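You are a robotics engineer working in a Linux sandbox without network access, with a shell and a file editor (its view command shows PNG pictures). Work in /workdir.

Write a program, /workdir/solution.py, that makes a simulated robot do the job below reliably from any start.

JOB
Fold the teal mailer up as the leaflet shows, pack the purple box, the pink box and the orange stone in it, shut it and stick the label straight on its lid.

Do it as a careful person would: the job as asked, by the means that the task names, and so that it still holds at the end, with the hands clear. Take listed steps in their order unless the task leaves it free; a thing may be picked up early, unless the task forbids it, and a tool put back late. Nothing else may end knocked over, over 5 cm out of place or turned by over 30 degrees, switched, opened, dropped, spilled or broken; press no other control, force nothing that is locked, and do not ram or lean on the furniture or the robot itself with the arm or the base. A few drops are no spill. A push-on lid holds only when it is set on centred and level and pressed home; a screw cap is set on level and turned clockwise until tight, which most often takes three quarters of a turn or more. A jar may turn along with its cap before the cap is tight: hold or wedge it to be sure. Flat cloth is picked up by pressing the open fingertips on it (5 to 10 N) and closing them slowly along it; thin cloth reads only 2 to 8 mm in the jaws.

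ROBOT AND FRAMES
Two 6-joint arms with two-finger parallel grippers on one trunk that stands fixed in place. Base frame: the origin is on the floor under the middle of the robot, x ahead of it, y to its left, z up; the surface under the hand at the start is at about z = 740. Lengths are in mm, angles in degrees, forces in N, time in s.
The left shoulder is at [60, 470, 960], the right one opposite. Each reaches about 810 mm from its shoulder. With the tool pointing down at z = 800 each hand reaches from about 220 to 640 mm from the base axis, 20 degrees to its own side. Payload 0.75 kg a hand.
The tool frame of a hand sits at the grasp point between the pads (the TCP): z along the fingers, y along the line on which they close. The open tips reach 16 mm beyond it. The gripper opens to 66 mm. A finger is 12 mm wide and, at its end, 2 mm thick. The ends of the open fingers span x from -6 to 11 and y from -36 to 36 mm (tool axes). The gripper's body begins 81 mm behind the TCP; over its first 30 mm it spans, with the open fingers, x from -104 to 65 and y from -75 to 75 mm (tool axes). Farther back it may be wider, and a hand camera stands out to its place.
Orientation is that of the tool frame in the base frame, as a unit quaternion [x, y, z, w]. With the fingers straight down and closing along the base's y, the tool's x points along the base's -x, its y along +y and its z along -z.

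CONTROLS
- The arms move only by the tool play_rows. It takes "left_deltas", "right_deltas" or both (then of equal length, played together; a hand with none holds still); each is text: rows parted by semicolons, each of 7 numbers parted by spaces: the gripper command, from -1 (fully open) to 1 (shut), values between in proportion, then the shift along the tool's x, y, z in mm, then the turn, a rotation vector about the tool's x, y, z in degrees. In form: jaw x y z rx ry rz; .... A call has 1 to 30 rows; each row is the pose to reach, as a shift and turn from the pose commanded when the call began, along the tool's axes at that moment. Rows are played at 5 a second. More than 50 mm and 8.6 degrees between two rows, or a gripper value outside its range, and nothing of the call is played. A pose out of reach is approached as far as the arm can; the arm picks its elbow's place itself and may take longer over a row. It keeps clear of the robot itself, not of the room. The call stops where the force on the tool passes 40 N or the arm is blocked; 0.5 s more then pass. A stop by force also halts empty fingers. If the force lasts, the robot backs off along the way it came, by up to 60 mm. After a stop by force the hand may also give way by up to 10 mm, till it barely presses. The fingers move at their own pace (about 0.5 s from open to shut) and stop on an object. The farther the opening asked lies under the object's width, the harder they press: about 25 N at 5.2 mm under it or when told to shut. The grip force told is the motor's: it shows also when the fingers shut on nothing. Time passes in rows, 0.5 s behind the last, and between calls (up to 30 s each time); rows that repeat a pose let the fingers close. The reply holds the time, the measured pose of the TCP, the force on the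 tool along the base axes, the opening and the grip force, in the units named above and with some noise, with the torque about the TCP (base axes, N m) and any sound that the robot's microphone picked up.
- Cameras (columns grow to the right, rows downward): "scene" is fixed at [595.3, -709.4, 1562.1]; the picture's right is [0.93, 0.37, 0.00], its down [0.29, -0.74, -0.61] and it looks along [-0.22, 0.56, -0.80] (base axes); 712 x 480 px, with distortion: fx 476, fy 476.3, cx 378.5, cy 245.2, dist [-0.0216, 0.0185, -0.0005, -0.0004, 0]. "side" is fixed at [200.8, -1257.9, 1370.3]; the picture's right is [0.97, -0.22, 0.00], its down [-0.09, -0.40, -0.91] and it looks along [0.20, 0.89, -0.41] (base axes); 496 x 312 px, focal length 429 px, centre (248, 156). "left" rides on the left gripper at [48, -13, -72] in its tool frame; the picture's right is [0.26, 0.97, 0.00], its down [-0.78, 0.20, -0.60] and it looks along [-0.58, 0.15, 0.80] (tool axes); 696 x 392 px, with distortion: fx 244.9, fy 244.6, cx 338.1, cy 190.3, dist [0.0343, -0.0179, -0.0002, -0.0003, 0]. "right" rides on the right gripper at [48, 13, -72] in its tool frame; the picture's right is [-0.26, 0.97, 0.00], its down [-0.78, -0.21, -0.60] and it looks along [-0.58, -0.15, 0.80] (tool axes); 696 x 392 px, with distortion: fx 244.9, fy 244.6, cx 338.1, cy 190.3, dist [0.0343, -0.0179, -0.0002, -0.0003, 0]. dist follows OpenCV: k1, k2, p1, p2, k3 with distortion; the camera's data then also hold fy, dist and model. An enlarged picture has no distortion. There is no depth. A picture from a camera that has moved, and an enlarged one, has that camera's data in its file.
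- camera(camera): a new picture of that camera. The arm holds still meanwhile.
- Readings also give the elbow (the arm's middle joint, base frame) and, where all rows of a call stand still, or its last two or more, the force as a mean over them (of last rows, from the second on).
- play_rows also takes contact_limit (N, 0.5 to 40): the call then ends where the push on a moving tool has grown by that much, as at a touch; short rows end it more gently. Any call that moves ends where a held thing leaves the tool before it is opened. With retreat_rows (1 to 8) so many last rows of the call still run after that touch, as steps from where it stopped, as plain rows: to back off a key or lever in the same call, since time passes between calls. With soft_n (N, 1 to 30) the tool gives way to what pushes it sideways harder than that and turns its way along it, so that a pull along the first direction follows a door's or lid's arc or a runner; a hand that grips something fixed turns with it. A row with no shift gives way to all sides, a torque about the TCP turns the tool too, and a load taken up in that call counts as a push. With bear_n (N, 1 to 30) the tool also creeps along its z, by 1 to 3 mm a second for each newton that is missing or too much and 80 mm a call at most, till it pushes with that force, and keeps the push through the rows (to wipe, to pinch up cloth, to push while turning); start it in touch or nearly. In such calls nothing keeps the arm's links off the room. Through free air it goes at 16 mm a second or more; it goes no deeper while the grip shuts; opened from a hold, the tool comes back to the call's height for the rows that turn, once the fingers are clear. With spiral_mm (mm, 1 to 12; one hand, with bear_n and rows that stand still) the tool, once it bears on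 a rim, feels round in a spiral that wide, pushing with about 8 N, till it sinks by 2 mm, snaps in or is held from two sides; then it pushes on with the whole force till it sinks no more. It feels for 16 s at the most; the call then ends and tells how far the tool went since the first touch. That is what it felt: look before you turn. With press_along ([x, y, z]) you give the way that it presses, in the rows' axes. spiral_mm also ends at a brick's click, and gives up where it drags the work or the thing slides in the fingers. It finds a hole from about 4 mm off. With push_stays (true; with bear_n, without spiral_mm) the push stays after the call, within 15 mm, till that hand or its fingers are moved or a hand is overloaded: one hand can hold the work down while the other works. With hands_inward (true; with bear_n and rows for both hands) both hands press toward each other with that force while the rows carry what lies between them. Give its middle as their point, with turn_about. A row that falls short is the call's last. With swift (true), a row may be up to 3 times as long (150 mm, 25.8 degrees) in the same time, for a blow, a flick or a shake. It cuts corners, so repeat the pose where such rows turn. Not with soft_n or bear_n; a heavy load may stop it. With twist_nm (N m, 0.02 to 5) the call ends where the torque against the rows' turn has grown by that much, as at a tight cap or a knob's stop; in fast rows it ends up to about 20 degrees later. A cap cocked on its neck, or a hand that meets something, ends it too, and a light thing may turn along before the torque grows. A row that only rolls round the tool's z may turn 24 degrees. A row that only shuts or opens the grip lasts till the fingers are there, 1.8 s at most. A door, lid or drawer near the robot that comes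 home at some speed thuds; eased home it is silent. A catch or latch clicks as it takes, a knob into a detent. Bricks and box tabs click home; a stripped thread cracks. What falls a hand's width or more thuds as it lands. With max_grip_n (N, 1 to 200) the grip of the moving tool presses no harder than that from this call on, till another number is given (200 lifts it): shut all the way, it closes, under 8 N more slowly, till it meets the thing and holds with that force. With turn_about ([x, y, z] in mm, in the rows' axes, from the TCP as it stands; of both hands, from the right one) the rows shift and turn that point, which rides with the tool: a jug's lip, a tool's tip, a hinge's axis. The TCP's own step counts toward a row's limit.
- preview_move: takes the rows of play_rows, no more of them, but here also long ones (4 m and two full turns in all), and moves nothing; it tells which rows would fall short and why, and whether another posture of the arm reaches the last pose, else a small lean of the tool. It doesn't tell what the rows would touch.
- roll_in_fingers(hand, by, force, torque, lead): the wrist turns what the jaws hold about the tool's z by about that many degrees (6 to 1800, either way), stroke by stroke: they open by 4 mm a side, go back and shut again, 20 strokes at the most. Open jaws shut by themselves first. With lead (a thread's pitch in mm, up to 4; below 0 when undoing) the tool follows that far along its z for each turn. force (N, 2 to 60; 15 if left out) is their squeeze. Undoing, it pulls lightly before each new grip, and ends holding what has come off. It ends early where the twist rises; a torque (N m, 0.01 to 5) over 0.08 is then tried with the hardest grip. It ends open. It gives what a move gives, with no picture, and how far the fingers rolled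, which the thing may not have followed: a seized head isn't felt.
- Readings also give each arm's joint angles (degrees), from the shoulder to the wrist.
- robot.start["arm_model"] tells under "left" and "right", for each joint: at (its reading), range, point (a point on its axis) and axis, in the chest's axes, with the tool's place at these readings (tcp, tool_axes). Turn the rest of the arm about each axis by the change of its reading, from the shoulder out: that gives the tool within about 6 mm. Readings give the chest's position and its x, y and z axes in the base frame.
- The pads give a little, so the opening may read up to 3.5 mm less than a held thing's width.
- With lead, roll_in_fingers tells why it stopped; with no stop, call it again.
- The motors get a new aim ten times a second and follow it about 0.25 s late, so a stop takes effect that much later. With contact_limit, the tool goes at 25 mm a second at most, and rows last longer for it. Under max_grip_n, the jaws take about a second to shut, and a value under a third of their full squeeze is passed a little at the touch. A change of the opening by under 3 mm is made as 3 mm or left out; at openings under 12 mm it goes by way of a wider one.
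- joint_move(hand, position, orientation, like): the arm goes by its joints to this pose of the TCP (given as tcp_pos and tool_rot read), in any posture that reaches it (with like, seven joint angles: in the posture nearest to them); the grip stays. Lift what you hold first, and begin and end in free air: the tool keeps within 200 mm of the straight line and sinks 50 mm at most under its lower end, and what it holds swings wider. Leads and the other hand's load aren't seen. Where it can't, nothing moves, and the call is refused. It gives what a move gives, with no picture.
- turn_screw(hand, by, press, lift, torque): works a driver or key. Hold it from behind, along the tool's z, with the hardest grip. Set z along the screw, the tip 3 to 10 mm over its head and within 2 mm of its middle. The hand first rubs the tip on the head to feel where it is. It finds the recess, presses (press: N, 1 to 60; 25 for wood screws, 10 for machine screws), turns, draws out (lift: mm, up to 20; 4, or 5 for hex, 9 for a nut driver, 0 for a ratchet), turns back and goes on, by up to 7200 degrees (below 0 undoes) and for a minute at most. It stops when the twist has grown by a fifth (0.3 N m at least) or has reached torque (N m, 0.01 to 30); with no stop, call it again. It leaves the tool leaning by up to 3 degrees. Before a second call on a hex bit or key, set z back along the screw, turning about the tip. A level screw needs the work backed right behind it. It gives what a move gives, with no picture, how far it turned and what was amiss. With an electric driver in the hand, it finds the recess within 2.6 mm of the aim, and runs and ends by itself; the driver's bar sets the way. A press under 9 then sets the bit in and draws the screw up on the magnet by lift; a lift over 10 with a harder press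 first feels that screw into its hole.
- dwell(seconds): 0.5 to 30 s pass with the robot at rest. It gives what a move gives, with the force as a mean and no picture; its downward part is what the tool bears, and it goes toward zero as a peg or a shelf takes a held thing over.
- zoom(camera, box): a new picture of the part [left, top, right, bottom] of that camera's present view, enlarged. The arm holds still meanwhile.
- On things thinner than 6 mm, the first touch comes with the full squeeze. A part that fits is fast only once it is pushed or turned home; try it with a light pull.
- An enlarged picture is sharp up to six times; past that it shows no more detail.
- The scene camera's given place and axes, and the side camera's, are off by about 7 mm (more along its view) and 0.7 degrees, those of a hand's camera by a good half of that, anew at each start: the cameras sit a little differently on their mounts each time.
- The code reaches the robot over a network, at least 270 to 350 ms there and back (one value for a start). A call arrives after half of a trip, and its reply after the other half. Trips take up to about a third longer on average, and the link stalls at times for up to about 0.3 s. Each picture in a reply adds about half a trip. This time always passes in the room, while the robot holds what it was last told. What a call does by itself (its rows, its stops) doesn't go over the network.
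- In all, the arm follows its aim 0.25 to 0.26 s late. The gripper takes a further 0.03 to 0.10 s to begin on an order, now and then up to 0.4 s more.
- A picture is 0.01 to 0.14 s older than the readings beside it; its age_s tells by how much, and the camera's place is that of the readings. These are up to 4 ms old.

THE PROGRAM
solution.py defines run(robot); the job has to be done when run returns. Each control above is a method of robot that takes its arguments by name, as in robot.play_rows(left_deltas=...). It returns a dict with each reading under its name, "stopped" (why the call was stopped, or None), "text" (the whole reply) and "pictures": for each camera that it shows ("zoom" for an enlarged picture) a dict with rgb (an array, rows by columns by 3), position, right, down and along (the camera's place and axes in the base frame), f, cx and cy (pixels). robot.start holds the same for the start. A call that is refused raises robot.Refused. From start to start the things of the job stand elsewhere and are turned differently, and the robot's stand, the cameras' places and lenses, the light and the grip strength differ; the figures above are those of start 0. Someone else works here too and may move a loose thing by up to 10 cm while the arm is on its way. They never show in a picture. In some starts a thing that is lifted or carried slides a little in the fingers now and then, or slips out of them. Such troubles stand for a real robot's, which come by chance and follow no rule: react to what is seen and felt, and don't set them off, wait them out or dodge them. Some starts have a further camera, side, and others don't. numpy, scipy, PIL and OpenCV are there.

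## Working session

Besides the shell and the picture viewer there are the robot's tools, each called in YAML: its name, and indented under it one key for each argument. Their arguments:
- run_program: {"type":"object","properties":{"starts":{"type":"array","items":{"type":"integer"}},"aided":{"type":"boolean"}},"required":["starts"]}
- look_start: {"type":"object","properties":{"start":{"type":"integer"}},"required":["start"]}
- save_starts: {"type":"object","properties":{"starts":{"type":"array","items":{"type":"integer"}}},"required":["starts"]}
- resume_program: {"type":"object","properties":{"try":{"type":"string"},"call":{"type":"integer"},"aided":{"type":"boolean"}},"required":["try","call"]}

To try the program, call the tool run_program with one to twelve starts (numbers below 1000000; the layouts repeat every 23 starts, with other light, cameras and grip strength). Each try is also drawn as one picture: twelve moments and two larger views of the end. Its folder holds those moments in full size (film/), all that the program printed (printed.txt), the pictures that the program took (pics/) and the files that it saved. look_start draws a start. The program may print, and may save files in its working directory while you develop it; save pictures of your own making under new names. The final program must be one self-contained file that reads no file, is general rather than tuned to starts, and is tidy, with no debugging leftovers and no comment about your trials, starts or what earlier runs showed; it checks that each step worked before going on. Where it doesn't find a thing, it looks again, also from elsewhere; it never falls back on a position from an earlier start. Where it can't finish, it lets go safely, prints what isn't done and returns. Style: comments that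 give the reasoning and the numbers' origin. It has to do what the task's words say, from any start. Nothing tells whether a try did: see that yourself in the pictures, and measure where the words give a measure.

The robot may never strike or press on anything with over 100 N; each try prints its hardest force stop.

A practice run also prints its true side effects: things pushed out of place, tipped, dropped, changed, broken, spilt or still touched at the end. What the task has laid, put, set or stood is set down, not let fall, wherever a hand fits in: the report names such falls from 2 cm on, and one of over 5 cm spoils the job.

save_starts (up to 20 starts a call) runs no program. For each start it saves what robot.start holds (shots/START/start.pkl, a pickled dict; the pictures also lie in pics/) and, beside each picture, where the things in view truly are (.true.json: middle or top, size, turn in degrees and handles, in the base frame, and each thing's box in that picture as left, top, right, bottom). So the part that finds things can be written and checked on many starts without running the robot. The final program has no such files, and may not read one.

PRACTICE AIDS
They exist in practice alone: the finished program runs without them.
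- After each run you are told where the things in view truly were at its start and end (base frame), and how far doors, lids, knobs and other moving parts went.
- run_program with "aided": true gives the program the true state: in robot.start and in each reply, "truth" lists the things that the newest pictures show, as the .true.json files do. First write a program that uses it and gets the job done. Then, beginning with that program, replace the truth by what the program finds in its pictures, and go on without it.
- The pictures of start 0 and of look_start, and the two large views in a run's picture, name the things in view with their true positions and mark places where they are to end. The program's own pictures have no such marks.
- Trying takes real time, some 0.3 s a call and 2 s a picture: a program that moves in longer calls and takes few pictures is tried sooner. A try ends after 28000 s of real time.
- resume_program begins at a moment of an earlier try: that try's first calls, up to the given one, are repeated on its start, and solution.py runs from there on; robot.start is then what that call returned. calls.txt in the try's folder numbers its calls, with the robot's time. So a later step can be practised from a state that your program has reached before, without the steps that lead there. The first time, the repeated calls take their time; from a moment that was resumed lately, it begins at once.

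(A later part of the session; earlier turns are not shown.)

resume_program:
  try: "131_start63"
  call: 401
  aided: true

```text
start 63: the program ran to its end; ended at 1123 s after 35 calls; force stops 0; side effects: parcel left back ear is still touched; picture: runs/133_start63/film.png
truly, at the start (base frame, mm): teal mailer middle [343.0, 92.0, 741.0], turned -68.0 degrees; purple box middle [541.0, 377.0, 748.0], turned -80.0 degrees; teal mailer inside top [347.0, 94.0, 743.0], turned -68.0 degrees; pink box middle [330.0, -287.0, 748.0], turned 38.0 degrees; orange stone middle [330.0, -158.0, 749.0], turned 5.0 degrees; label middle [493.0, -103.0, 815.0], turned -88.0 degrees; teal mailer right front ear middle [313.0, -43.0, 741.0], turned to -0.0 degrees (shut 90.0, open 0.0); teal mailer right inner wall middle [415.0, -80.0, 741.0], turned to 0.0 degrees (shut 90.0, open 0.0); teal mailer right wall top middle [403.0, -51.0, 741.0], turned to 0.0 degrees (shut 90.0, open 0.0); teal mailer right outer wall middle [390.0, -21.0, 741.0], turned to -0.0 degrees (shut 90.0, open 0.0); teal mailer left outer wall middle [297.0, 205.0, 741.0], turned to -0.0 degrees (shut 90.0, open 0.0); teal mailer front wall middle [268.0, 61.0, 741.0], turned to -0.0 degrees (shut 90.0, open 0.0); teal mailer back wall middle [419.0, 123.0, 741.0], turned to -0.0 degrees (shut 90.0, open 0.0); label feeder middle [530.0, -102.0, 777.0], turned -88.0 degrees; teal mailer left front ear middle [226.0, 166.0, 741.0], turned to -0.0 degrees (shut 90.0, open 0.0); teal mailer left back ear middle [374.0, 227.0, 741.0], turned to 0.0 degrees (shut 90.0, open 0.0)
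truly, at the end (base frame, mm): teal mailer middle [407.0, 147.0, 746.0], turned -72.0 degrees; purple box middle [613.0, 410.0, 748.0], turned -90.0 degrees; teal mailer inside top [411.0, 148.0, 747.0], turned -72.0 degrees; pink box middle [330.0, -287.0, 748.0], turned 38.0 degrees; orange stone middle [466.0, -311.0, 749.0], turned -90.0 degrees; label middle [493.0, -103.0, 815.0], turned -88.0 degrees; teal mailer left back ear middle [410.0, 245.0, 772.0], turned to 83.4 degrees (shut 90.0, open 0.0); teal mailer left outer wall middle [372.0, 260.0, 761.0], turned to 29.9 degrees (shut 90.0, open 0.0); teal mailer left front ear middle [353.0, 223.0, 777.0], turned to 91.2 degrees (shut 90.0, open 0.0); teal mailer left wall top middle [364.0, 287.0, 777.0], turned to 1.0 degrees (shut 90.0, open 0.0); teal mailer right wall top middle [440.0, 62.0, 804.0], turned to 91.9 degrees (shut 90.0, open 0.0); teal mailer left lid wing middle [439.0, 265.0, 850.0], turned to 1.2 degrees (shut 90.0, open 0.0); teal mailer right front ear middle [408.0, 52.0, 777.0], turned to 89.4 degrees (shut 90.0, open 0.0); teal mailer left inner wall middle [358.0, 313.0, 794.0], turned to 1.1 degrees (shut 90.0, open 0.0); teal mailer right inner wall middle [436.0, 65.0, 775.0], turned to 87.4 degrees (shut 90.0, open 0.0); teal mailer right outer wall middle [438.0, 58.0, 775.0], turned to 89.5 degrees (shut 90.0, open 0.0)
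truly, parts that move: teal mailer right front ear turns from 90 (shut) to 0 (open) degrees: -0 at the start, -0 to 90 on the way, 89.4 at the end; teal mailer right inner wall turns from 90 (shut) to 0 (open) degrees: 0 at the start, 0 to 87.4 on the way, 87.4 at the end; teal mailer right wall top turns from 90 (shut) to 0 (open) degrees: 0 at the start, 0 to 92 on the way, 91.9 at the end; teal mailer right outer wall turns from 90 (shut) to 0 (open) degrees: -0 at the start, -0 to 90.4 on the way, 89.5 at the end; teal mailer left outer wall turns from 90 (shut) to 0 (open) degrees: -0 at the start, -0 to 29.9 on the way, 29.9 at the end; teal mailer front wall turns from 90 (shut) to 0 (open) degrees: -0 at the start, -0 to -0 on the way, -0 at the end; teal mailer back wall turns from 90 (shut) to 0 (open) degrees: -0 at the start, -0 to -0 on the way, -0 at the end; teal mailer left front ear turns from 90 (shut) to 0 (open) degrees: -0 at the start, -0 to 95.6 on the way, 91.2 at the end
a None TIP0.0 feR89.4 tR92.0 iR87.3 wR0.5
press None TIP0.0 feR89.5 beR89.5 oR89.9 tR92.0 iR87.3
turn None TIP0.0 feR90.0 beR89.9 oR90.4 tR92.0 iR87.3
turn None TIP0.0 feR89.4 beR89.4 oR89.5 tR91.9 iR87.4
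turn None TIP0.0 feR89.4 beR89.4 oR89.5 tR91.9 iR87.4
up None TIP0.0 feR89.4 oR89.5 tR91.9 iR87.4 wR0.5
back None TIP0.0 feR89.4 tR91.9 iR87.4 wR0.5
back None TIP0.0 feR89.4 tR91.9 iR87.4 wR0.5
back None TIP0.0 feR89.4 oR89.5 tR91.9 iR87.4
```

```bash
cd /workdir && ls && wc -l src/*.py && cat build.py && cat x.py | head -50
```

```text
L
R
S
a.txt
b.txt
build.py
common.py
d
dev
dry.py
dryall.sh
drysum.py
ed.py
lay.py
m.png
mont.py
off.py
pics
rooms.pkl
rooms2.pkl
runs
shots
solution.py
src
src_old1
start0
t.py
t1.py
t10.py
t11.py
t12.py
t13.py
t14.py
t15.py
t16.py
t2.py
t3.py
t30.py
t4.py
t40.py
t41.py
t42.py
t43.py
t44.py
t45.py
t5.py
t50.py
t51.py
t52.py
t53.py
t6.py
t7.py
t8.py
t9.py
truths.pkl
x.py
x2.py
   352 src/a_base.py
   388 src/b_see.py
   164 src/b_things.py
    85 src/c_cal.py
   249 src/d_shape.py
   129 src/e_survey.py
   158 src/f_goods.py
   170 src/g_carry.py
   527 src/h_fold.py
   159 src/i_lid.py
   135 src/j_label.py
    87 src/k_job.py
   175 src/z_dev.py
  2778 total
import sys,glob
src=''.join(open(f).read() for f in sorted(glob.glob('/workdir/src/[a-y]_*.py')))
if len(sys.argv)>1: src+=open('/workdir/src/z_dev.py').read()+'\n'+open(sys.argv[1]).read()
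compile(src,'solution.py','exec'); open('/workdir/solution.py','w').write(src)
def run(robot):
    def show(tag,r0):
        T={}
        for c in ('scene','side','right'):
            r=robot.camera(camera=c); T.update({t['name'].replace('teal mailer ',''):t for t in r['truth']})
        print(tag,r0.get('heard'),*[f"{SHORT[k]}{T[v].get('now',0):.1f}" for k,v in TN.items() if v in T and k[-1]!='L'])
    show('a',{})
    X=about_z(-71)[:,0]
    def mv(side,shift,turn,jaw=1,n=4):
        R=Rotation.from_quat(robot.start[side+'_tool_rot']).as_matrix()
        return robot.play_rows(**{side+'_deltas':'; '.join(' '.join(f'{v:.2f}' for v in np.r_[jaw,R.T@shift*min(1,(k+1)/n),R.T@turn*min(1,(k+1)/n)]) for k in range(n+2))})
    show('press',mv('right',vec(0,0,-70),vec(0,0,0),n=10))
    for k in range(3): show('turn',mv('left',vec(0,0,-1.5),X*2.5))
    show('up',mv('right',vec(0,0,70),vec(0,0,0),n=10))
    for k in range(3): show('back',mv('left',vec(0,0,1.5),X*-3.5))
```

```bash
cd /workdir && cat src/h_fold.py
```

```text
# ---------------------------------------------------------------- folding the tray

# How far each crease is bent so that it springs back to where it is wanted: the ears upright, the sides
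# half way up, the wings just past square. The front wall goes no farther, as its ears then meet the sides.
PEAKS = {"front": 142, "front ear": 163, "back ear": 170, "outer": 82, "wing": 172}
PROP = vec(45, 0, -89)      # the middle of the camera's housing where it faces the fingertips, from these
RAKED = 7                   # from this angle on, a fingertip gets under an edge


def peak_of(name):
    return PEAKS.get(name) or PEAKS[name[:-2]]


def rest_after(peak):
    """The angle that a crease springs back to, as measured on the ears and walls."""
    return 0.56 * (peak - 6.5)


def rest_of(name):
    """Where a panel should stand once it is creased. A side's other two creases take 10 degrees of its bend."""
    return rest_after(peak_of(name) - 10 * ("outer" in name))


def swung(mailer, name):
    """The mailer at some moments while this crease is bent."""
    return [mailer.folded({name: a}) for a in np.linspace(mailer.angles[name], peak_of(name), 8)]


def all_points(stations):
    return np.vstack([np.vstack(hand_points(station)) for station in stations])


class Edge:
    """A free edge of the flat blank: the panel that folds, a point of its crease, the way out, and how far the edge is."""

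    def __init__(self, mailer, name, along):
        _, crease, out, _ = PANELS[name]
        self.aside = abs(along) * (name == "front")
        self.length = {"front": 57.4, "outer": 121.9}.get(name.split(" ")[0], 49.5)
        self.width = 182 if name == "front" else 54
        # The angle at which a finger is set under it. A flat edge is lifted for that, so the finger can go deeper.
        self.flat = mailer.angles[name] < RAKED
        self.start = max(mailer.angles[name], np.degrees((23 if self.flat else 13) / self.length))
        self.crease, self.out = mailer.at(*(crease + along * np.abs(cross(out, UP)))), mailer.axes @ out

    def way(self, angle):
        return self.out * cosd(angle) + UP * sind(angle)

    def at(self, radius, angle, off=0.0):
        """A point off the panel's outer face."""
        return self.crease + UP * CARD / 2 + radius * self.way(angle) + (CARD / 2 + off) * self.way(angle - 90)


def edges(mailer, name):
    """Places to work on a panel's edge: the middle of an ear's straight end, both sides of the front wall's notch."""
    return [Edge(mailer, name, along) for along in ((-65, -42, -20, 20, 42, 65) if name == "front" else (75,) if "ear" in name else (-25, 0, 25))]


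def rake_stations(edge, slant, roll, tilt):
    def grip(opening, rise):
        """The outer tip on the table just beyond the edge, and the inner one this far above the card."""
        R = leaning(edge.out, np.degrees(np.arcsin((CARD + rise) / opening)), slant, roll)
        outer = edge.at(edge.length + 4.5, 0) + UP * low_corner(R)
        return outer - R[:, 1] * np.sign(R[:, 1] @ edge.out) * opening / 2, R, jaw_for(opening)

    start, tip_up = grip(66, 0.3), turned(cross(edge.out, UP) * tilt)
    closing = [grip(66 - 3.2 * k, rise) for k, rise in enumerate((-0.5, -0.9, -1.2, -1.5, -1.7, -1.9), 1)]
    tip, R, jaw = closing[3]
    return [raised(start, 45), start] + closing + [(edge.crease + tip_up @ (tip - edge.crease), tip_up @ R, jaw)]


def sweep_stations(edge, peak, R, opening):
    outward = R[:, 1] * np.sign(R[:, 1] @ edge.out)
    finger = np.degrees(np.arctan2(-R[2, 2], -R[:, 2] @ edge.out))
    lowest = TABLE + 2 + low_corner(R)

    def station(angle):
        """The edge lies on the outer finger's pad, until the panel stands steeper than the finger and its tip takes over."""
        if angle >= finger:
            tip = edge.at(edge.length - 14, angle)
        else:
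            tip = edge.at(edge.length, angle)
            tip = tip + R[:, 2] * min((tip[2] - lowest) / -R[2, 2], np.interp(angle - edge.start, [15, 45], [22 if edge.flat else 11, 14]))
        return tip - outward * opening / 2, R, jaw_for(opening)

    arc = [station(a) for a in np.linspace(edge.start, peak, int(abs(peak - edge.start) * edge.length / 500) + 2)]
    # The finger comes down 10 mm beyond where the edge would be if it lay flat.
    outside = (arc[0][0] + edge.out * (10 + opening / 2 * (outward @ -edge.out) + (edge.at(edge.length, 0) - arc[0][0]) @ edge.out),) + arc[0][1:]
    return [raised(outside, 50), outside] + arc


def sweep_ways(mailer, name):
    """A flat edge would slide off a steep finger, and the lifted blank has to fit under the other finger."""
    hands = ((38, 60, 0), (30, 66, 4)) if mailer.angles[name] < RAKED else ((30, 50, 0), (20, 66, 5))
    for edge, (lean, opening, cost), slant, roll in itertools.product(edges(mailer, name), hands, (0, -15, 15, -30, 30), (0, 180)):
        yield cost + abs(slant) / 5 + edge.aside / 6, sweep_stations(edge, peak_of(name), leaning(edge.out, lean, slant, roll), opening)


def front_ways(mailer, angle=82):
    """Ways to hold the front wall, nearly upright: left to itself it sinks back a little each time that it is held."""
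    for cost, stations in pinch_ways(mailer, "front"):
        yield cost, stations + [carried(stations[1], "front", mailer, mailer.folded({"front": angle, "floor": 0}))]


def hoisted(mailer, station, spot):
    """The station of a hand that holds the blank, once it has tipped it about the flap's end till the spot is 32 mm up."""
    hinge = mailer.at(0, 264, 0)
    Q = turned(mailer.axes[:, 0] * np.degrees(32 / (mailer.local(spot)[1] - 264)))
    return hinge + Q @ (station[0] - hinge), Q @ station[1], SHUT


def touching(mailer, name, spot, R):
    """The station at which the shut fingers, with their tips over this spot, just touch the panel's outer face."""
    Q, t = mailer.frames()[name]
    local = np.vstack([FINGER.points, FINGER.points * (1, -1, 1)]) @ R.T @ Q + (*spot, 0)
    depth = local[inside(PANELS[name][3], local[:, :2]), 2].max()
    return t + Q @ vec(*spot, -CARD / 2 - depth), R, SHUT


def ear_ways(mailer, name):
    """Ways to push an ear of the upright front wall round with the shut fingers."""
    s = TAGS[name[-1]]
    shapes = [mailer.folded({name: a}) for a in np.linspace(mailer.angles[name] - 25, peak_of(name), 14)]
    for lean, slant, roll in itertools.product((0, 12, 24), (0, -10), range(0, 360, 45)):
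        arc = [touching(shape, name, (s * 130, -80), leaning(s * mailer.axes[:, 0], lean, s * slant, roll)) for shape in shapes]
        yield lean / 3 + abs(slant) / 3, [raised(arc[0], 50)] + arc


def rising(mailer, tag):
    """The mailer at some moments while the back wall is swung up by this ear."""
    name, start = "back ear " + tag, mailer.angles["back"]
    return [mailer.folded({"floor": 0, "back": start + f * (89 - start), name: mailer.angles[name] * (1 - f) + 88 * f}) for f in np.linspace(0, 1, 11)]


def bend_ways(mailer, tag):
    """Ways to pinch a back ear near its end and swing the back wall up by it. The hand turns with the ear until that
    is over the crease. Then it need only press down, and the ear turns between the pads, 6 mm from their ends."""
    name, start, shapes = "back ear " + tag, mailer.angles["back"], rising(mailer, tag)
    lids = [card_points(shape, ["back", *branch("lid")]) for shape in (shapes[0], shapes[-1])]

    def station(shape, lean, roll):
        normal = shape.frames()[name][0][:, 2]
        R = tool_axes(np.cross(normal, np.cross(normal, turned(mailer.axes[:, 0] * lean) @ UP)), normal) @ about_z(roll)
        return shape.on(name, TAGS[tag] * 131, 71) + 6 * R[:, 2], R, SHUT

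    for first, last, roll in itertools.product(range(-30, 21, 10), (20, 25, 30, 40), (0, 180)):
        if 35 <= start + last - first <= 70 and last >= first:
            arc = [station(shape, min(first + shape.angles["back"] - start, last), roll) for shape in shapes]
            grip = backed(arc[0], 0, jaw_for(36))
            # At the end the hand leans just clear of the upright lid, and may brush the front ear.
            if min(hand_distance(grip, lids[0]), hand_distance(arc[-1], lids[1])) >= 8:
                yield abs(start + last - first - 55) / 2 + (last - 20) / 2, [backed(grip, 55), grip] + arc[1:]


def brace_ways(mailer, tag):
    """Ways to bring the half raised back wall upright such that the hand's camera ends up just outside
    the front wall's brim. That one hand then holds both walls.

    The wall first goes as far as its ears let it. There the hand leans on by 5 degrees, which lowers the camera
    past the brim, and then it eases the wall back by as much."""
    name = "back ear " + tag
    braced = mailer.folded({"floor": 0, "back": 87.5, "front": 88, name: 88})
    stopped = braced.folded({"back": 92.5})
    brim = braced.on("front", braced.local(braced.on(name, TAGS[tag] * 106, 80))[0], -110, -CARD / 2)
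    for lean in (45, 48, 43):
        R = tool_axes(mailer.axes[:, 1] * sind(lean) - UP * cosd(lean), -mailer.axes[:, 0])
        last = (brim - R @ PROP, R, SHUT)
        leant = carried(last, name, braced, stopped)
        steep = (leant[0], turned(mailer.axes[:, 0] * -5) @ leant[1], SHUT)
        arc = [carried(steep, name, stopped, shape) for shape in rising(mailer, tag)]
        grip = backed(arc[0], 0, jaw_for(36))
        yield abs(lean - 45), [backed(grip, 55), grip] + arc[1:] + [steep, leant, last]


def rock_stations(mailer, tag, slant, roll):
    """Rocking the shut jaws on a rolled side lifts its tabs over the floor and brings them over their slots."""
    s = TAGS[tag]
    return [(mailer.at(s * 90, -8, z), leaning(s * mailer.axes[:, 0], lean, s * slant, roll), SHUT) for lean, z in ((4, 20), (8, 20), (-4, 20), (-4, 10))]


def rock_ways(mailer, tag):
    for slant, roll in itertools.product((16, 10, 24, 4, 30), (0, 180)):
        stations = rock_stations(mailer, tag, slant, roll)
        yield abs(slant - 16) / 4, [backed(stations[0], distance, jaw_for(50)) for distance in (70, 0)] + stations


def roll_stations(mailer, tag, slant, lean, roll):
    """The inner fingertip pushes the side up, over and down inside; the outer one comes down behind the wall.

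    The hand keeps 8 mm in front of the middle, where the slanted fingers fit in between the walls."""
    s = TAGS[tag]
    out = s * mailer.axes[:, 0]

    def inner_tip(total, lean, depth=0):
        """The inner pad's end and the tool's axes, with the side's end folded over by total."""
        R = leaning(out, lean, s * slant)
        top = min(0.72 * total, 88)
        normal = out * cosd(total) + UP * sind(total)
        x, z = HALF_X - 7 * sind(top) - 43 * sind(total), 59.5 + 7 * cosd(top) + 43 * cosd(total)
        reach = (4.85 + 0.35 * depth) * abs(R[:, 0] @ normal) + (2.2 + 0.39 * depth) * max(0, R[:, 1] @ normal)
        return mailer.at(s * x, -8, z) + normal * (CARD / 2 + reach), R

    def station(pad, R, opening):
        return pad + R[:, 1] * opening / 2, R @ about_z(roll), jaw_for(opening)

    def to_side(pad, R, spare):
        return station(pad, R, min(66, (95 + spare - s * mailer.local(pad)[0]) / (R[:, 1] @ out)))

    angles = np.linspace(mailer.angles["outer " + tag] - 6, 90, 6)
    if mailer.angles["top " + tag] + mailer.angles["inner " + tag] < 60:
        # At first the side's edge rides on the finger's back, 14 mm from its end.
        pad, R = inner_tip(0, lean, 14)
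        pad = pad - out * 14 * sind(lean)
        stations = [station(pad + 122 * (out * cosd(a) + UP * (sind(a) - 1)), R, 20) for a in angles]
        stations += [station(*inner_tip(total, lean), opening) for total, opening in ((20, 45), (40, 66), (60, 66), (80, 66), (94, 66))]
    else:
        # A side that was rolled before stays curled. The outer finger raises it, while the inner one passes over the curl.
        edge, R = Edge(mailer, "outer " + tag, -8), leaning(out, 32, s * slant)
        stations = [station(edge.at(46, a, off) - R[:, 1] * 66, R, 66) for a, off in [(angles[0], 22), *itertools.product(angles, [2])]]
    for total, spare in ((115, 8), (130, 1), (140, 0), (152, 0), (162, 0)):
        stations.append(to_side(*inner_tip(total, np.interp(total, [130, 162], [lean, 4])), spare))
    return [raised(stations[0], 50)] + stations + rock_stations(mailer, tag, slant, roll)


def roll_ways(mailer, tag):
    for slant, lean, roll in itertools.product((16, 10, 24), (12, 4, 20), (0, 180)):
        yield abs(slant - 16) / 4 + abs(lean - 12) / 4, roll_stations(mailer, tag, slant, lean, roll)


def rolled(mailer, tag):
    return mailer.folded({"front": 89, "back": 89, **{name: 90 for name in side_panels(tag)}})


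def seat_ways(mailer, tag):
    s = TAGS[tag]
    for along, turn, slant, roll in itertools.product((-10, -20), (90, 60, 120), (8, 16), (0, 180)):
        station = (mailer.at(s * 87.5, along, 62), leaning(s * mailer.axes[:, 0], 0, s * slant, s * turn + roll), SHUT)
        yield abs(turn - 90) / 10 + slant / 8 + abs(along) / 10, [raised(station, 40), station]


class Folder(Mover):
    # ------------------------------------------------------------ creasing

    def rake_ways(self, mailer, name):
        edge, = edges(mailer, name)
        if self.on_table(edge.at(edge.length, 0)) > 14:
            for slant, roll, tilt in itertools.product((0, -10, 10, -20, 20, -30, 30), (0, 180), (38, 31)):
                yield abs(slant) * 0.8 + (38 - tilt), rake_stations(edge, slant, roll, tilt)

    def rake(self, side, name, stations):
        """Pinch a flat ear between a fingertip at its edge and one pressing beyond its crease, and tip it up.

        Only an ear is short enough for that: on a wall the inner tip would wedge itself in the crease."""
        arm, (edge,) = self.arms[side], edges(self.mailer, name)
        _, start, *closing, end = stations
        swing = turn_of(end[1] @ closing[3][1].T)
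        self.approach(side, stations)
        self.go(side, [raised(start, 7), start, arm.pushing(start, -3 * UP)], step=5, free=False)
        # The hand levels out as the jaws close, until the inner tip drags the edge against the outer one.
        # Friction alone then lifts the edge: under 10 N it slips on the pad, over that it rides off the tip.
        for station in closing:
            self.go(side, [arm.pushing(station, -19 * UP - 2.5 * edge.out)] * 2, free=False, max_grip_n=10)
            if arm.opening > 33 * (1 - station[2]) + 0.8 and self.reply[side + "_gripper_force"] > 7:
                break
        hinge = edge.crease + edge.out * (4.5 + min(edge.length - arm.opening, 0)) + UP * CARD
        turns = [turned(unit(swing) * a) for a in np.r_[0, 0, 2, np.linspace(7, np.linalg.norm(swing), 6)]]
        path = [(hinge + Q @ (station[0] - hinge), Q @ station[1], jaw_for(arm.opening - 9)) for Q in turns]
        self.go(side, [arm.pushing(s, -19 * UP) for s in path], turn=8, free=False)
        # The inner tip stays down until the outer one has swung clear of the edge.
        leave = [arm.pushing(s[:2] + (OPEN,), -2 * UP) for s in path[:4:-1]]
        self.go(side, leave + [raised(backed(path[5], 0, OPEN), h) for h in (6, 50)], turn=8, free=False, max_grip_n=200)
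        self.mailer = self.mailer.folded({name: rest_after(np.linalg.norm(swing) - 4.5)})
        self.locate(name)
        if self.mailer.angles[name] < RAKED:
            raise Trouble(f"the edge of the {name} has not come up")

    def press_ways(self, side, mailer):
        home = unit((self.arms[side].points[1] - mailer.at(0, 0, 0)) * (1, 1, 0))
        leans = [(home, 10)] + [(about_z(heading) @ home, lean) for heading in (0, -35, 35) for lean in (25, 40)]
        # The blank twists the more easily the farther out it is pressed, so its front corners are a last resort.
        spots = [(x, y, abs(x) / 5) for x in (-65, -35, 0, 35, 65) for y in (-20, 31)]
        spots += [(x, y, -y) for x in (-82, 82) for y in (-42, -75) if mailer.angles["front"] < RAKED]
        for (x, y, cost), (out, lean), roll in itertools.product(spots, leans, (0, 90, -90)):
            station = (mailer.at(x, y, CARD + 1), leaning(out, lean, 0, roll), SHUT)
            yield cost + abs(lean - 25) / 5, [raised(station, 70), station]

    def hoist_under(self, side, stations, holder):
        """Get a finger under an edge that lies flat, while the holder lifts the blank."""
        held = self.arms[holder].tip() + (SHUT,)
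        self.go(holder, [hoisted(self.mailer, held, stations[1][0])], step=12, free=False)
        self.go(side, stations[1:2], step=15)
        self.go(side, stations[2:3], step=6, free=False)
        self.go(holder, [held], step=8, free=False)
        if self.arms[holder].tip()[0][2] > held[0][2] + 8:
            raise Trouble("the blank has slid in the fingers")

    def sweep(self, side, name, stations):
        """Push a panel over with the finger that is under its edge. A crease takes about 1 N for each 60 mm of its length."""
        edge = edges(self.mailer, name)[0]
        angles = np.linspace(edge.start, peak_of(name), len(stations) - 2)
        arc = [self.arms[side].pushing(s, -edge.out * edge.width / 60) for s in stations[2:]]
        self.go(side, arc[:1], step=4, free=False)
        self.go(side, arc[1:], step=12, free=False)
        rest = rest_of(name)
        back = [s for s, a in zip(arc, angles) if a > rest - 600 / edge.length][::-1]
        clear = (back[-1][0] + 22 * edge.way(rest),) + back[-1][1:]
        self.go(side, back[1:] + [clear, raised(clear, 40)], step=15)

    def push_round(self, side, name, stations, start):
        """Push a panel round along an arc that begins at this angle, and go back with it to where it comes to rest."""
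        arc = stations[1:]
        self.go(side, arc[:1], step=15)
        self.go(side, arc[1:], step=10, free=False)
        back = [s for s, a in zip(arc, np.linspace(start, peak_of(name), len(arc))) if a > rest_of(name) - 28][::-1]
        self.go(side, back + [backed(back[-1], 50)], step=15)

    def plan_crease(self, mailer, name, side):
        """This hand bends a crease. The other pinches an upright panel, presses on the floor, or does both in turn."""
        def hoisting(holds):
            return [(cost, hold + [hoisted(mailer, hold[-1], edges(mailer, name)[0].crease)] * ("front ear" not in name)) for cost, hold in holds]

        ways, holder, shapes = list((ear_ways if "front ear" in name else sweep_ways)(mailer, name)), other_side(side), swung(mailer, name)
        if name != "front" and mailer.angles["front"] > 55:
            cost, _, work, pinch = self.pair(side, ways, branch(name), hoisting(front_ways(mailer)), ["front"], shapes)
            return cost, side, work, pinch and pinch[:3], None
        cost, _, work, press = self.pair(side, ways, branch(name), self.press_ways(holder, mailer), [], shapes)
        if work is None or mailer.angles[name] >= RAKED:
            return cost, side, work, None, press
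        more, pinch = cheapest(self.best(holder, hoisting(holds), self.around(holder, [*touched, *GOODS], [mailer], work[:3]))
                               for touched, holds in handles(mailer))[:2]
        return cost + more, side, work, pinch and pinch[:2], press

    def crease(self, name):
        """Bend a crease so far that the panel stays up."""
        if self.mailer.angles[name] > rest_of(name) - 10:
            return
        side, work, pinch, press = self.staged(lambda mailer: cheapest(self.plan_crease(mailer, name, side) for side in SIDES),
                                               f"fold the {name}", 65 if name == "front" else 50)
        holder = other_side(side)
        self.clear(all_points(work))
        self.approach(side, work)
        if pinch:
            self.take_hold(holder, *pinch[:2])
            self.go(holder, pinch[2:], free=False)
        if pinch and "front ear" not in name:
            self.hoist_under(side, work, holder)
        if pinch and press:
            self.let_go(holder)
        if press:
            # The table's friction has to take up the push, which grows with the length of the crease.
            edge = edges(self.mailer, name)[0]
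            self.press(holder, press, edge.out * edge.width / 80 - UP * (13 + edge.width / 36))
        else:
            self.bear_down(holder, 10)
        if not pinch:
            self.go(side, work[1:2], step=15, settle=True)
        if "front ear" in name:
            self.push_round(side, name, work, self.mailer.angles[name] - 25)
        else:
            self.sweep(side, name, work)
        self.mailer = self.mailer.folded({name: rest_of(name)})
        (self.lift_off if press else self.let_go)(holder)
        self.locate(name)
        if self.mailer.angles[name] < rest_of(name) - 10:
            raise Trouble(f"the {name} has not stayed up")

    def make_handle(self):
        """Fold up a back ear, by which the blank can then be lifted and pulled along."""
        plans = []
        for name in ("back ear L", "back ear R"):
            if self.mailer.angles[name] >= RAKED:
                return self.crease(name)
            cost, side, stations = self.either(self.rake_ways(self.mailer, name), GOODS)
            plans.append((cost + min(self.plan_crease(self.mailer.folded({name: 15}), name, s)[0] for s in SIDES), side, name, stations))
        cost, side, name, stations = cheapest(plans)
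        if np.isinf(cost):
            raise Trouble("the hands cannot get at either back ear")
        self.clear(all_points(stations))
        self.rake(side, name, stations)
        self.crease(name)

    # ------------------------------------------------------------ raising the back wall, rolling the sides

    def plan_bend(self, mailer, side):
        """This hand bends the back wall. The other holds the front wall, so that the blank stays where it is."""
        tag = TAG_OF[side]
        return self.pair(side, bend_ways(mailer, tag), ["front ear " + tag, *branch("back")], front_ways(mailer, 78), ["front"], rising(mailer, tag)[::-3])

    def plan_roll(self, mailer, side, others):
        tag = TAG_OF[side]
        return self.best(side, roll_ways(mailer, tag), self.around(side, [*side_panels(tag), "front", *GOODS], [mailer], others))

    def plan_wall(self, mailer, side, ways, others):
        return self.best(side, ways(mailer, TAG_OF[side]), self.around(side, side_panels(TAG_OF[side]), [mailer], others))

    def plan_tray(self, mailer, holder):
        """This hand's bracing of both walls, with the cost of rolling both sides after that."""
        tag = TAG_OF[holder]
        total, _, work, pinch = self.pair(holder, brace_ways(mailer, tag), ["front", "front ear " + tag, *branch("back")],
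                                          front_ways(mailer, 92), ["front"], rising(mailer, tag)[::3])
        mailer, held = mailer.folded({"floor": 0, "back": 88, "front": 86}), (work or [])[-1:]
        for side in (other_side(holder), holder):
            if total < np.inf:
                total += self.plan_roll(mailer, side, held)[0]
                mailer = rolled(mailer, TAG_OF[side])
                cost, stations = self.plan_wall(mailer, side, wall_ways, held)
                total, held = total + cost + self.plan_wall(mailer, side, seat_ways, held)[0], (stations or [])[-1:]
        return total, holder, work, pinch

    def take_both(self, side, work, pinch):
        """The other hand takes the front wall and bears down on it, then this one takes the back ear."""
        helper = other_side(side)
        self.approach(side, work)
        self.take_hold(helper, *pinch[:2])
        self.go(helper, pinch[2:], free=False)
        self.bear_down(helper, 15)
        self.mailer = self.mailer.folded({"floor": 0})
        self.take_hold(side, *work[:2])

    def bend_back(self):
        """Crease the back wall, after which it stays half way up."""
        if self.mailer.angles["back"] > 30:
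            return
        side, work, pinch = self.staged(lambda mailer: cheapest(self.plan_bend(mailer, side) for side in SIDES), "bend the back wall", 60)
        self.take_both(side, work, pinch)
        angles = np.linspace(self.mailer.angles["back"], 89, len(work) - 1)[1:]
        pulls, presses = np.interp(angles, [0, 20, 45, 80], [1, 2, 3, 1]), np.interp(angles, [20, 50], [1, 13])
        arc = [self.arms[side].pushing(s, -pull * self.mailer.axes[:, 1] - down * UP) for s, pull, down in zip(work[2:], pulls, presses)]
        self.go(side, arc[:4], step=5, turn=5, free=False)
        self.go(side, arc[4:] + arc[-1:] * 2, step=5, turn=5, free=False, max_grip_n=16)       # the ear has to turn between the pads
        self.let_go(side, opening=16)
        self.let_go(other_side(side))
        self.mailer = self.mailer.folded({"back": rest_after(90)})
        self.locate("back")
        if self.mailer.angles["back"] <= 30:
            raise Trouble("the back wall has not stayed up")

    def brace(self, side, work, pinch):
        """Hold both walls upright with one hand. The back wall has to be just short of that, or the sides catch on the lid's wings."""
        arm = self.arms[side]
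        self.take_both(side, work, pinch)
        # Pressing down keeps the floor on the table, and helps once the hand is in front of the crease.
        *arc, last = work[2:]
        self.go(side, [arm.pushing(s, -min(2 + 1.2 * k, 13) * UP) for k, s in enumerate(arc)], turn=4, free=False)
        self.go(side, [arm.pushing(last, -10 * UP)] * 2, turn=2, free=False)
        self.let_go(other_side(side))
        self.mailer = self.mailer.folded({"back": 88, "front": 86})
        for _ in range(4):
            self.locate("back", "front", sides=[other_side(side)])
            back, front = self.mailer.angles["back"], self.mailer.angles["front"]
            if back + front < 163:       # the front wall has missed its prop; seen end on, it is read to about 5 degrees
                break
            if 85 < back < 90:
                return
            goal = self.mailer.folded({"back": 87, "front": back + front - 87})
            self.go(side, [carried(arm.aim(), "back", self.mailer, goal)] * 2, turn=2, free=False)
            self.mailer = goal
        raise Trouble("the walls do not stay upright")

    def on_wall(self, side, ways):
        """Stations on this hand's side wall, while the other hand stays where it is."""
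        return self.plan_wall(self.mailer, side, ways, [self.station(other_side(side))])[1]

    def latch(self, side, stations):
        """Lead the fingers round a side, and rock its tabs into their slots."""
        arm = self.arms[side]
        self.travel(side, stations[0])
        self.go(side, stations[1:2], step=15)
        self.go(side, stations[2:-4], step=7, free=False)
        for station in stations[-4:-1]:
            self.go(side, [arm.pushing(station, -6 * UP)] * 4, turn=3, free=False, max_grip_n=200)
        if not 6 < arm.opening < 11:
            raise Trouble(f"the {side} side has not closed over the ears")
        # Eased, the jaws slide down the wall and drag the tabs along.
        self.go(side, [arm.pushing(stations[-1], -14 * UP)] * 4, step=3, free=False, max_grip_n=8)
        self.let_go(side)

    def roll(self, side):
        """Roll a side over the ears and press its tabs home, while the other hand holds the tray."""
        stations = self.plan_roll(self.mailer, side, [self.station(other_side(side))])[1]
        if stations is None:
            raise Trouble(f"the {side} hand has no room to roll the side")
        self.clicks = 0
        for _ in range(5):
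            if stations:
                self.latch(side, stations)
            self.mailer = rolled(self.mailer, TAG_OF[side])
            self.locate(sides=[side])        # the tray may have twisted round the other hand
            seat = self.on_wall(side, seat_ways)
            if seat:
                self.press(side, seat, -20 * UP)
                self.go(side, seat[::-1], step=10, free=False)
            if self.clicks >= 2:
                return
            stations = self.on_wall(side, rock_ways)
        raise Trouble(f"the tabs of the {side} side have not clicked home")

    def hold_wall(self, side):
        stations = self.on_wall(side, wall_ways)
        if stations is None:
            raise Trouble(f"the {side} hand has no room to hold the tray")
        self.take_hold(side, *stations, 12)
        self.bear_down(side, 10)

    def locked_sides(self):
        return [side for side in SIDES if TAG_OF[side] in self.mailer.locked()]

    def build_tray(self):
        """The back wall has to be held until one side is locked over its ear."""
        if not self.locked_sides():
            self.bend_back()
            holder, work, pinch = self.staged(lambda mailer: cheapest(self.plan_tray(mailer, side) for side in SIDES), "raise the walls", 75)
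            self.brace(holder, work, pinch)
            self.roll(other_side(holder))
            self.hold_wall(other_side(holder))
            self.let_go(holder)
        elif len(self.locked_sides()) == 1:
            self.hold_wall(*self.locked_sides())
        else:
            return
        holder, = self.locked_sides()
        self.locate(sides=[other_side(holder)])
        self.roll(other_side(holder))
        self.let_go(holder)
        self.locate()
```

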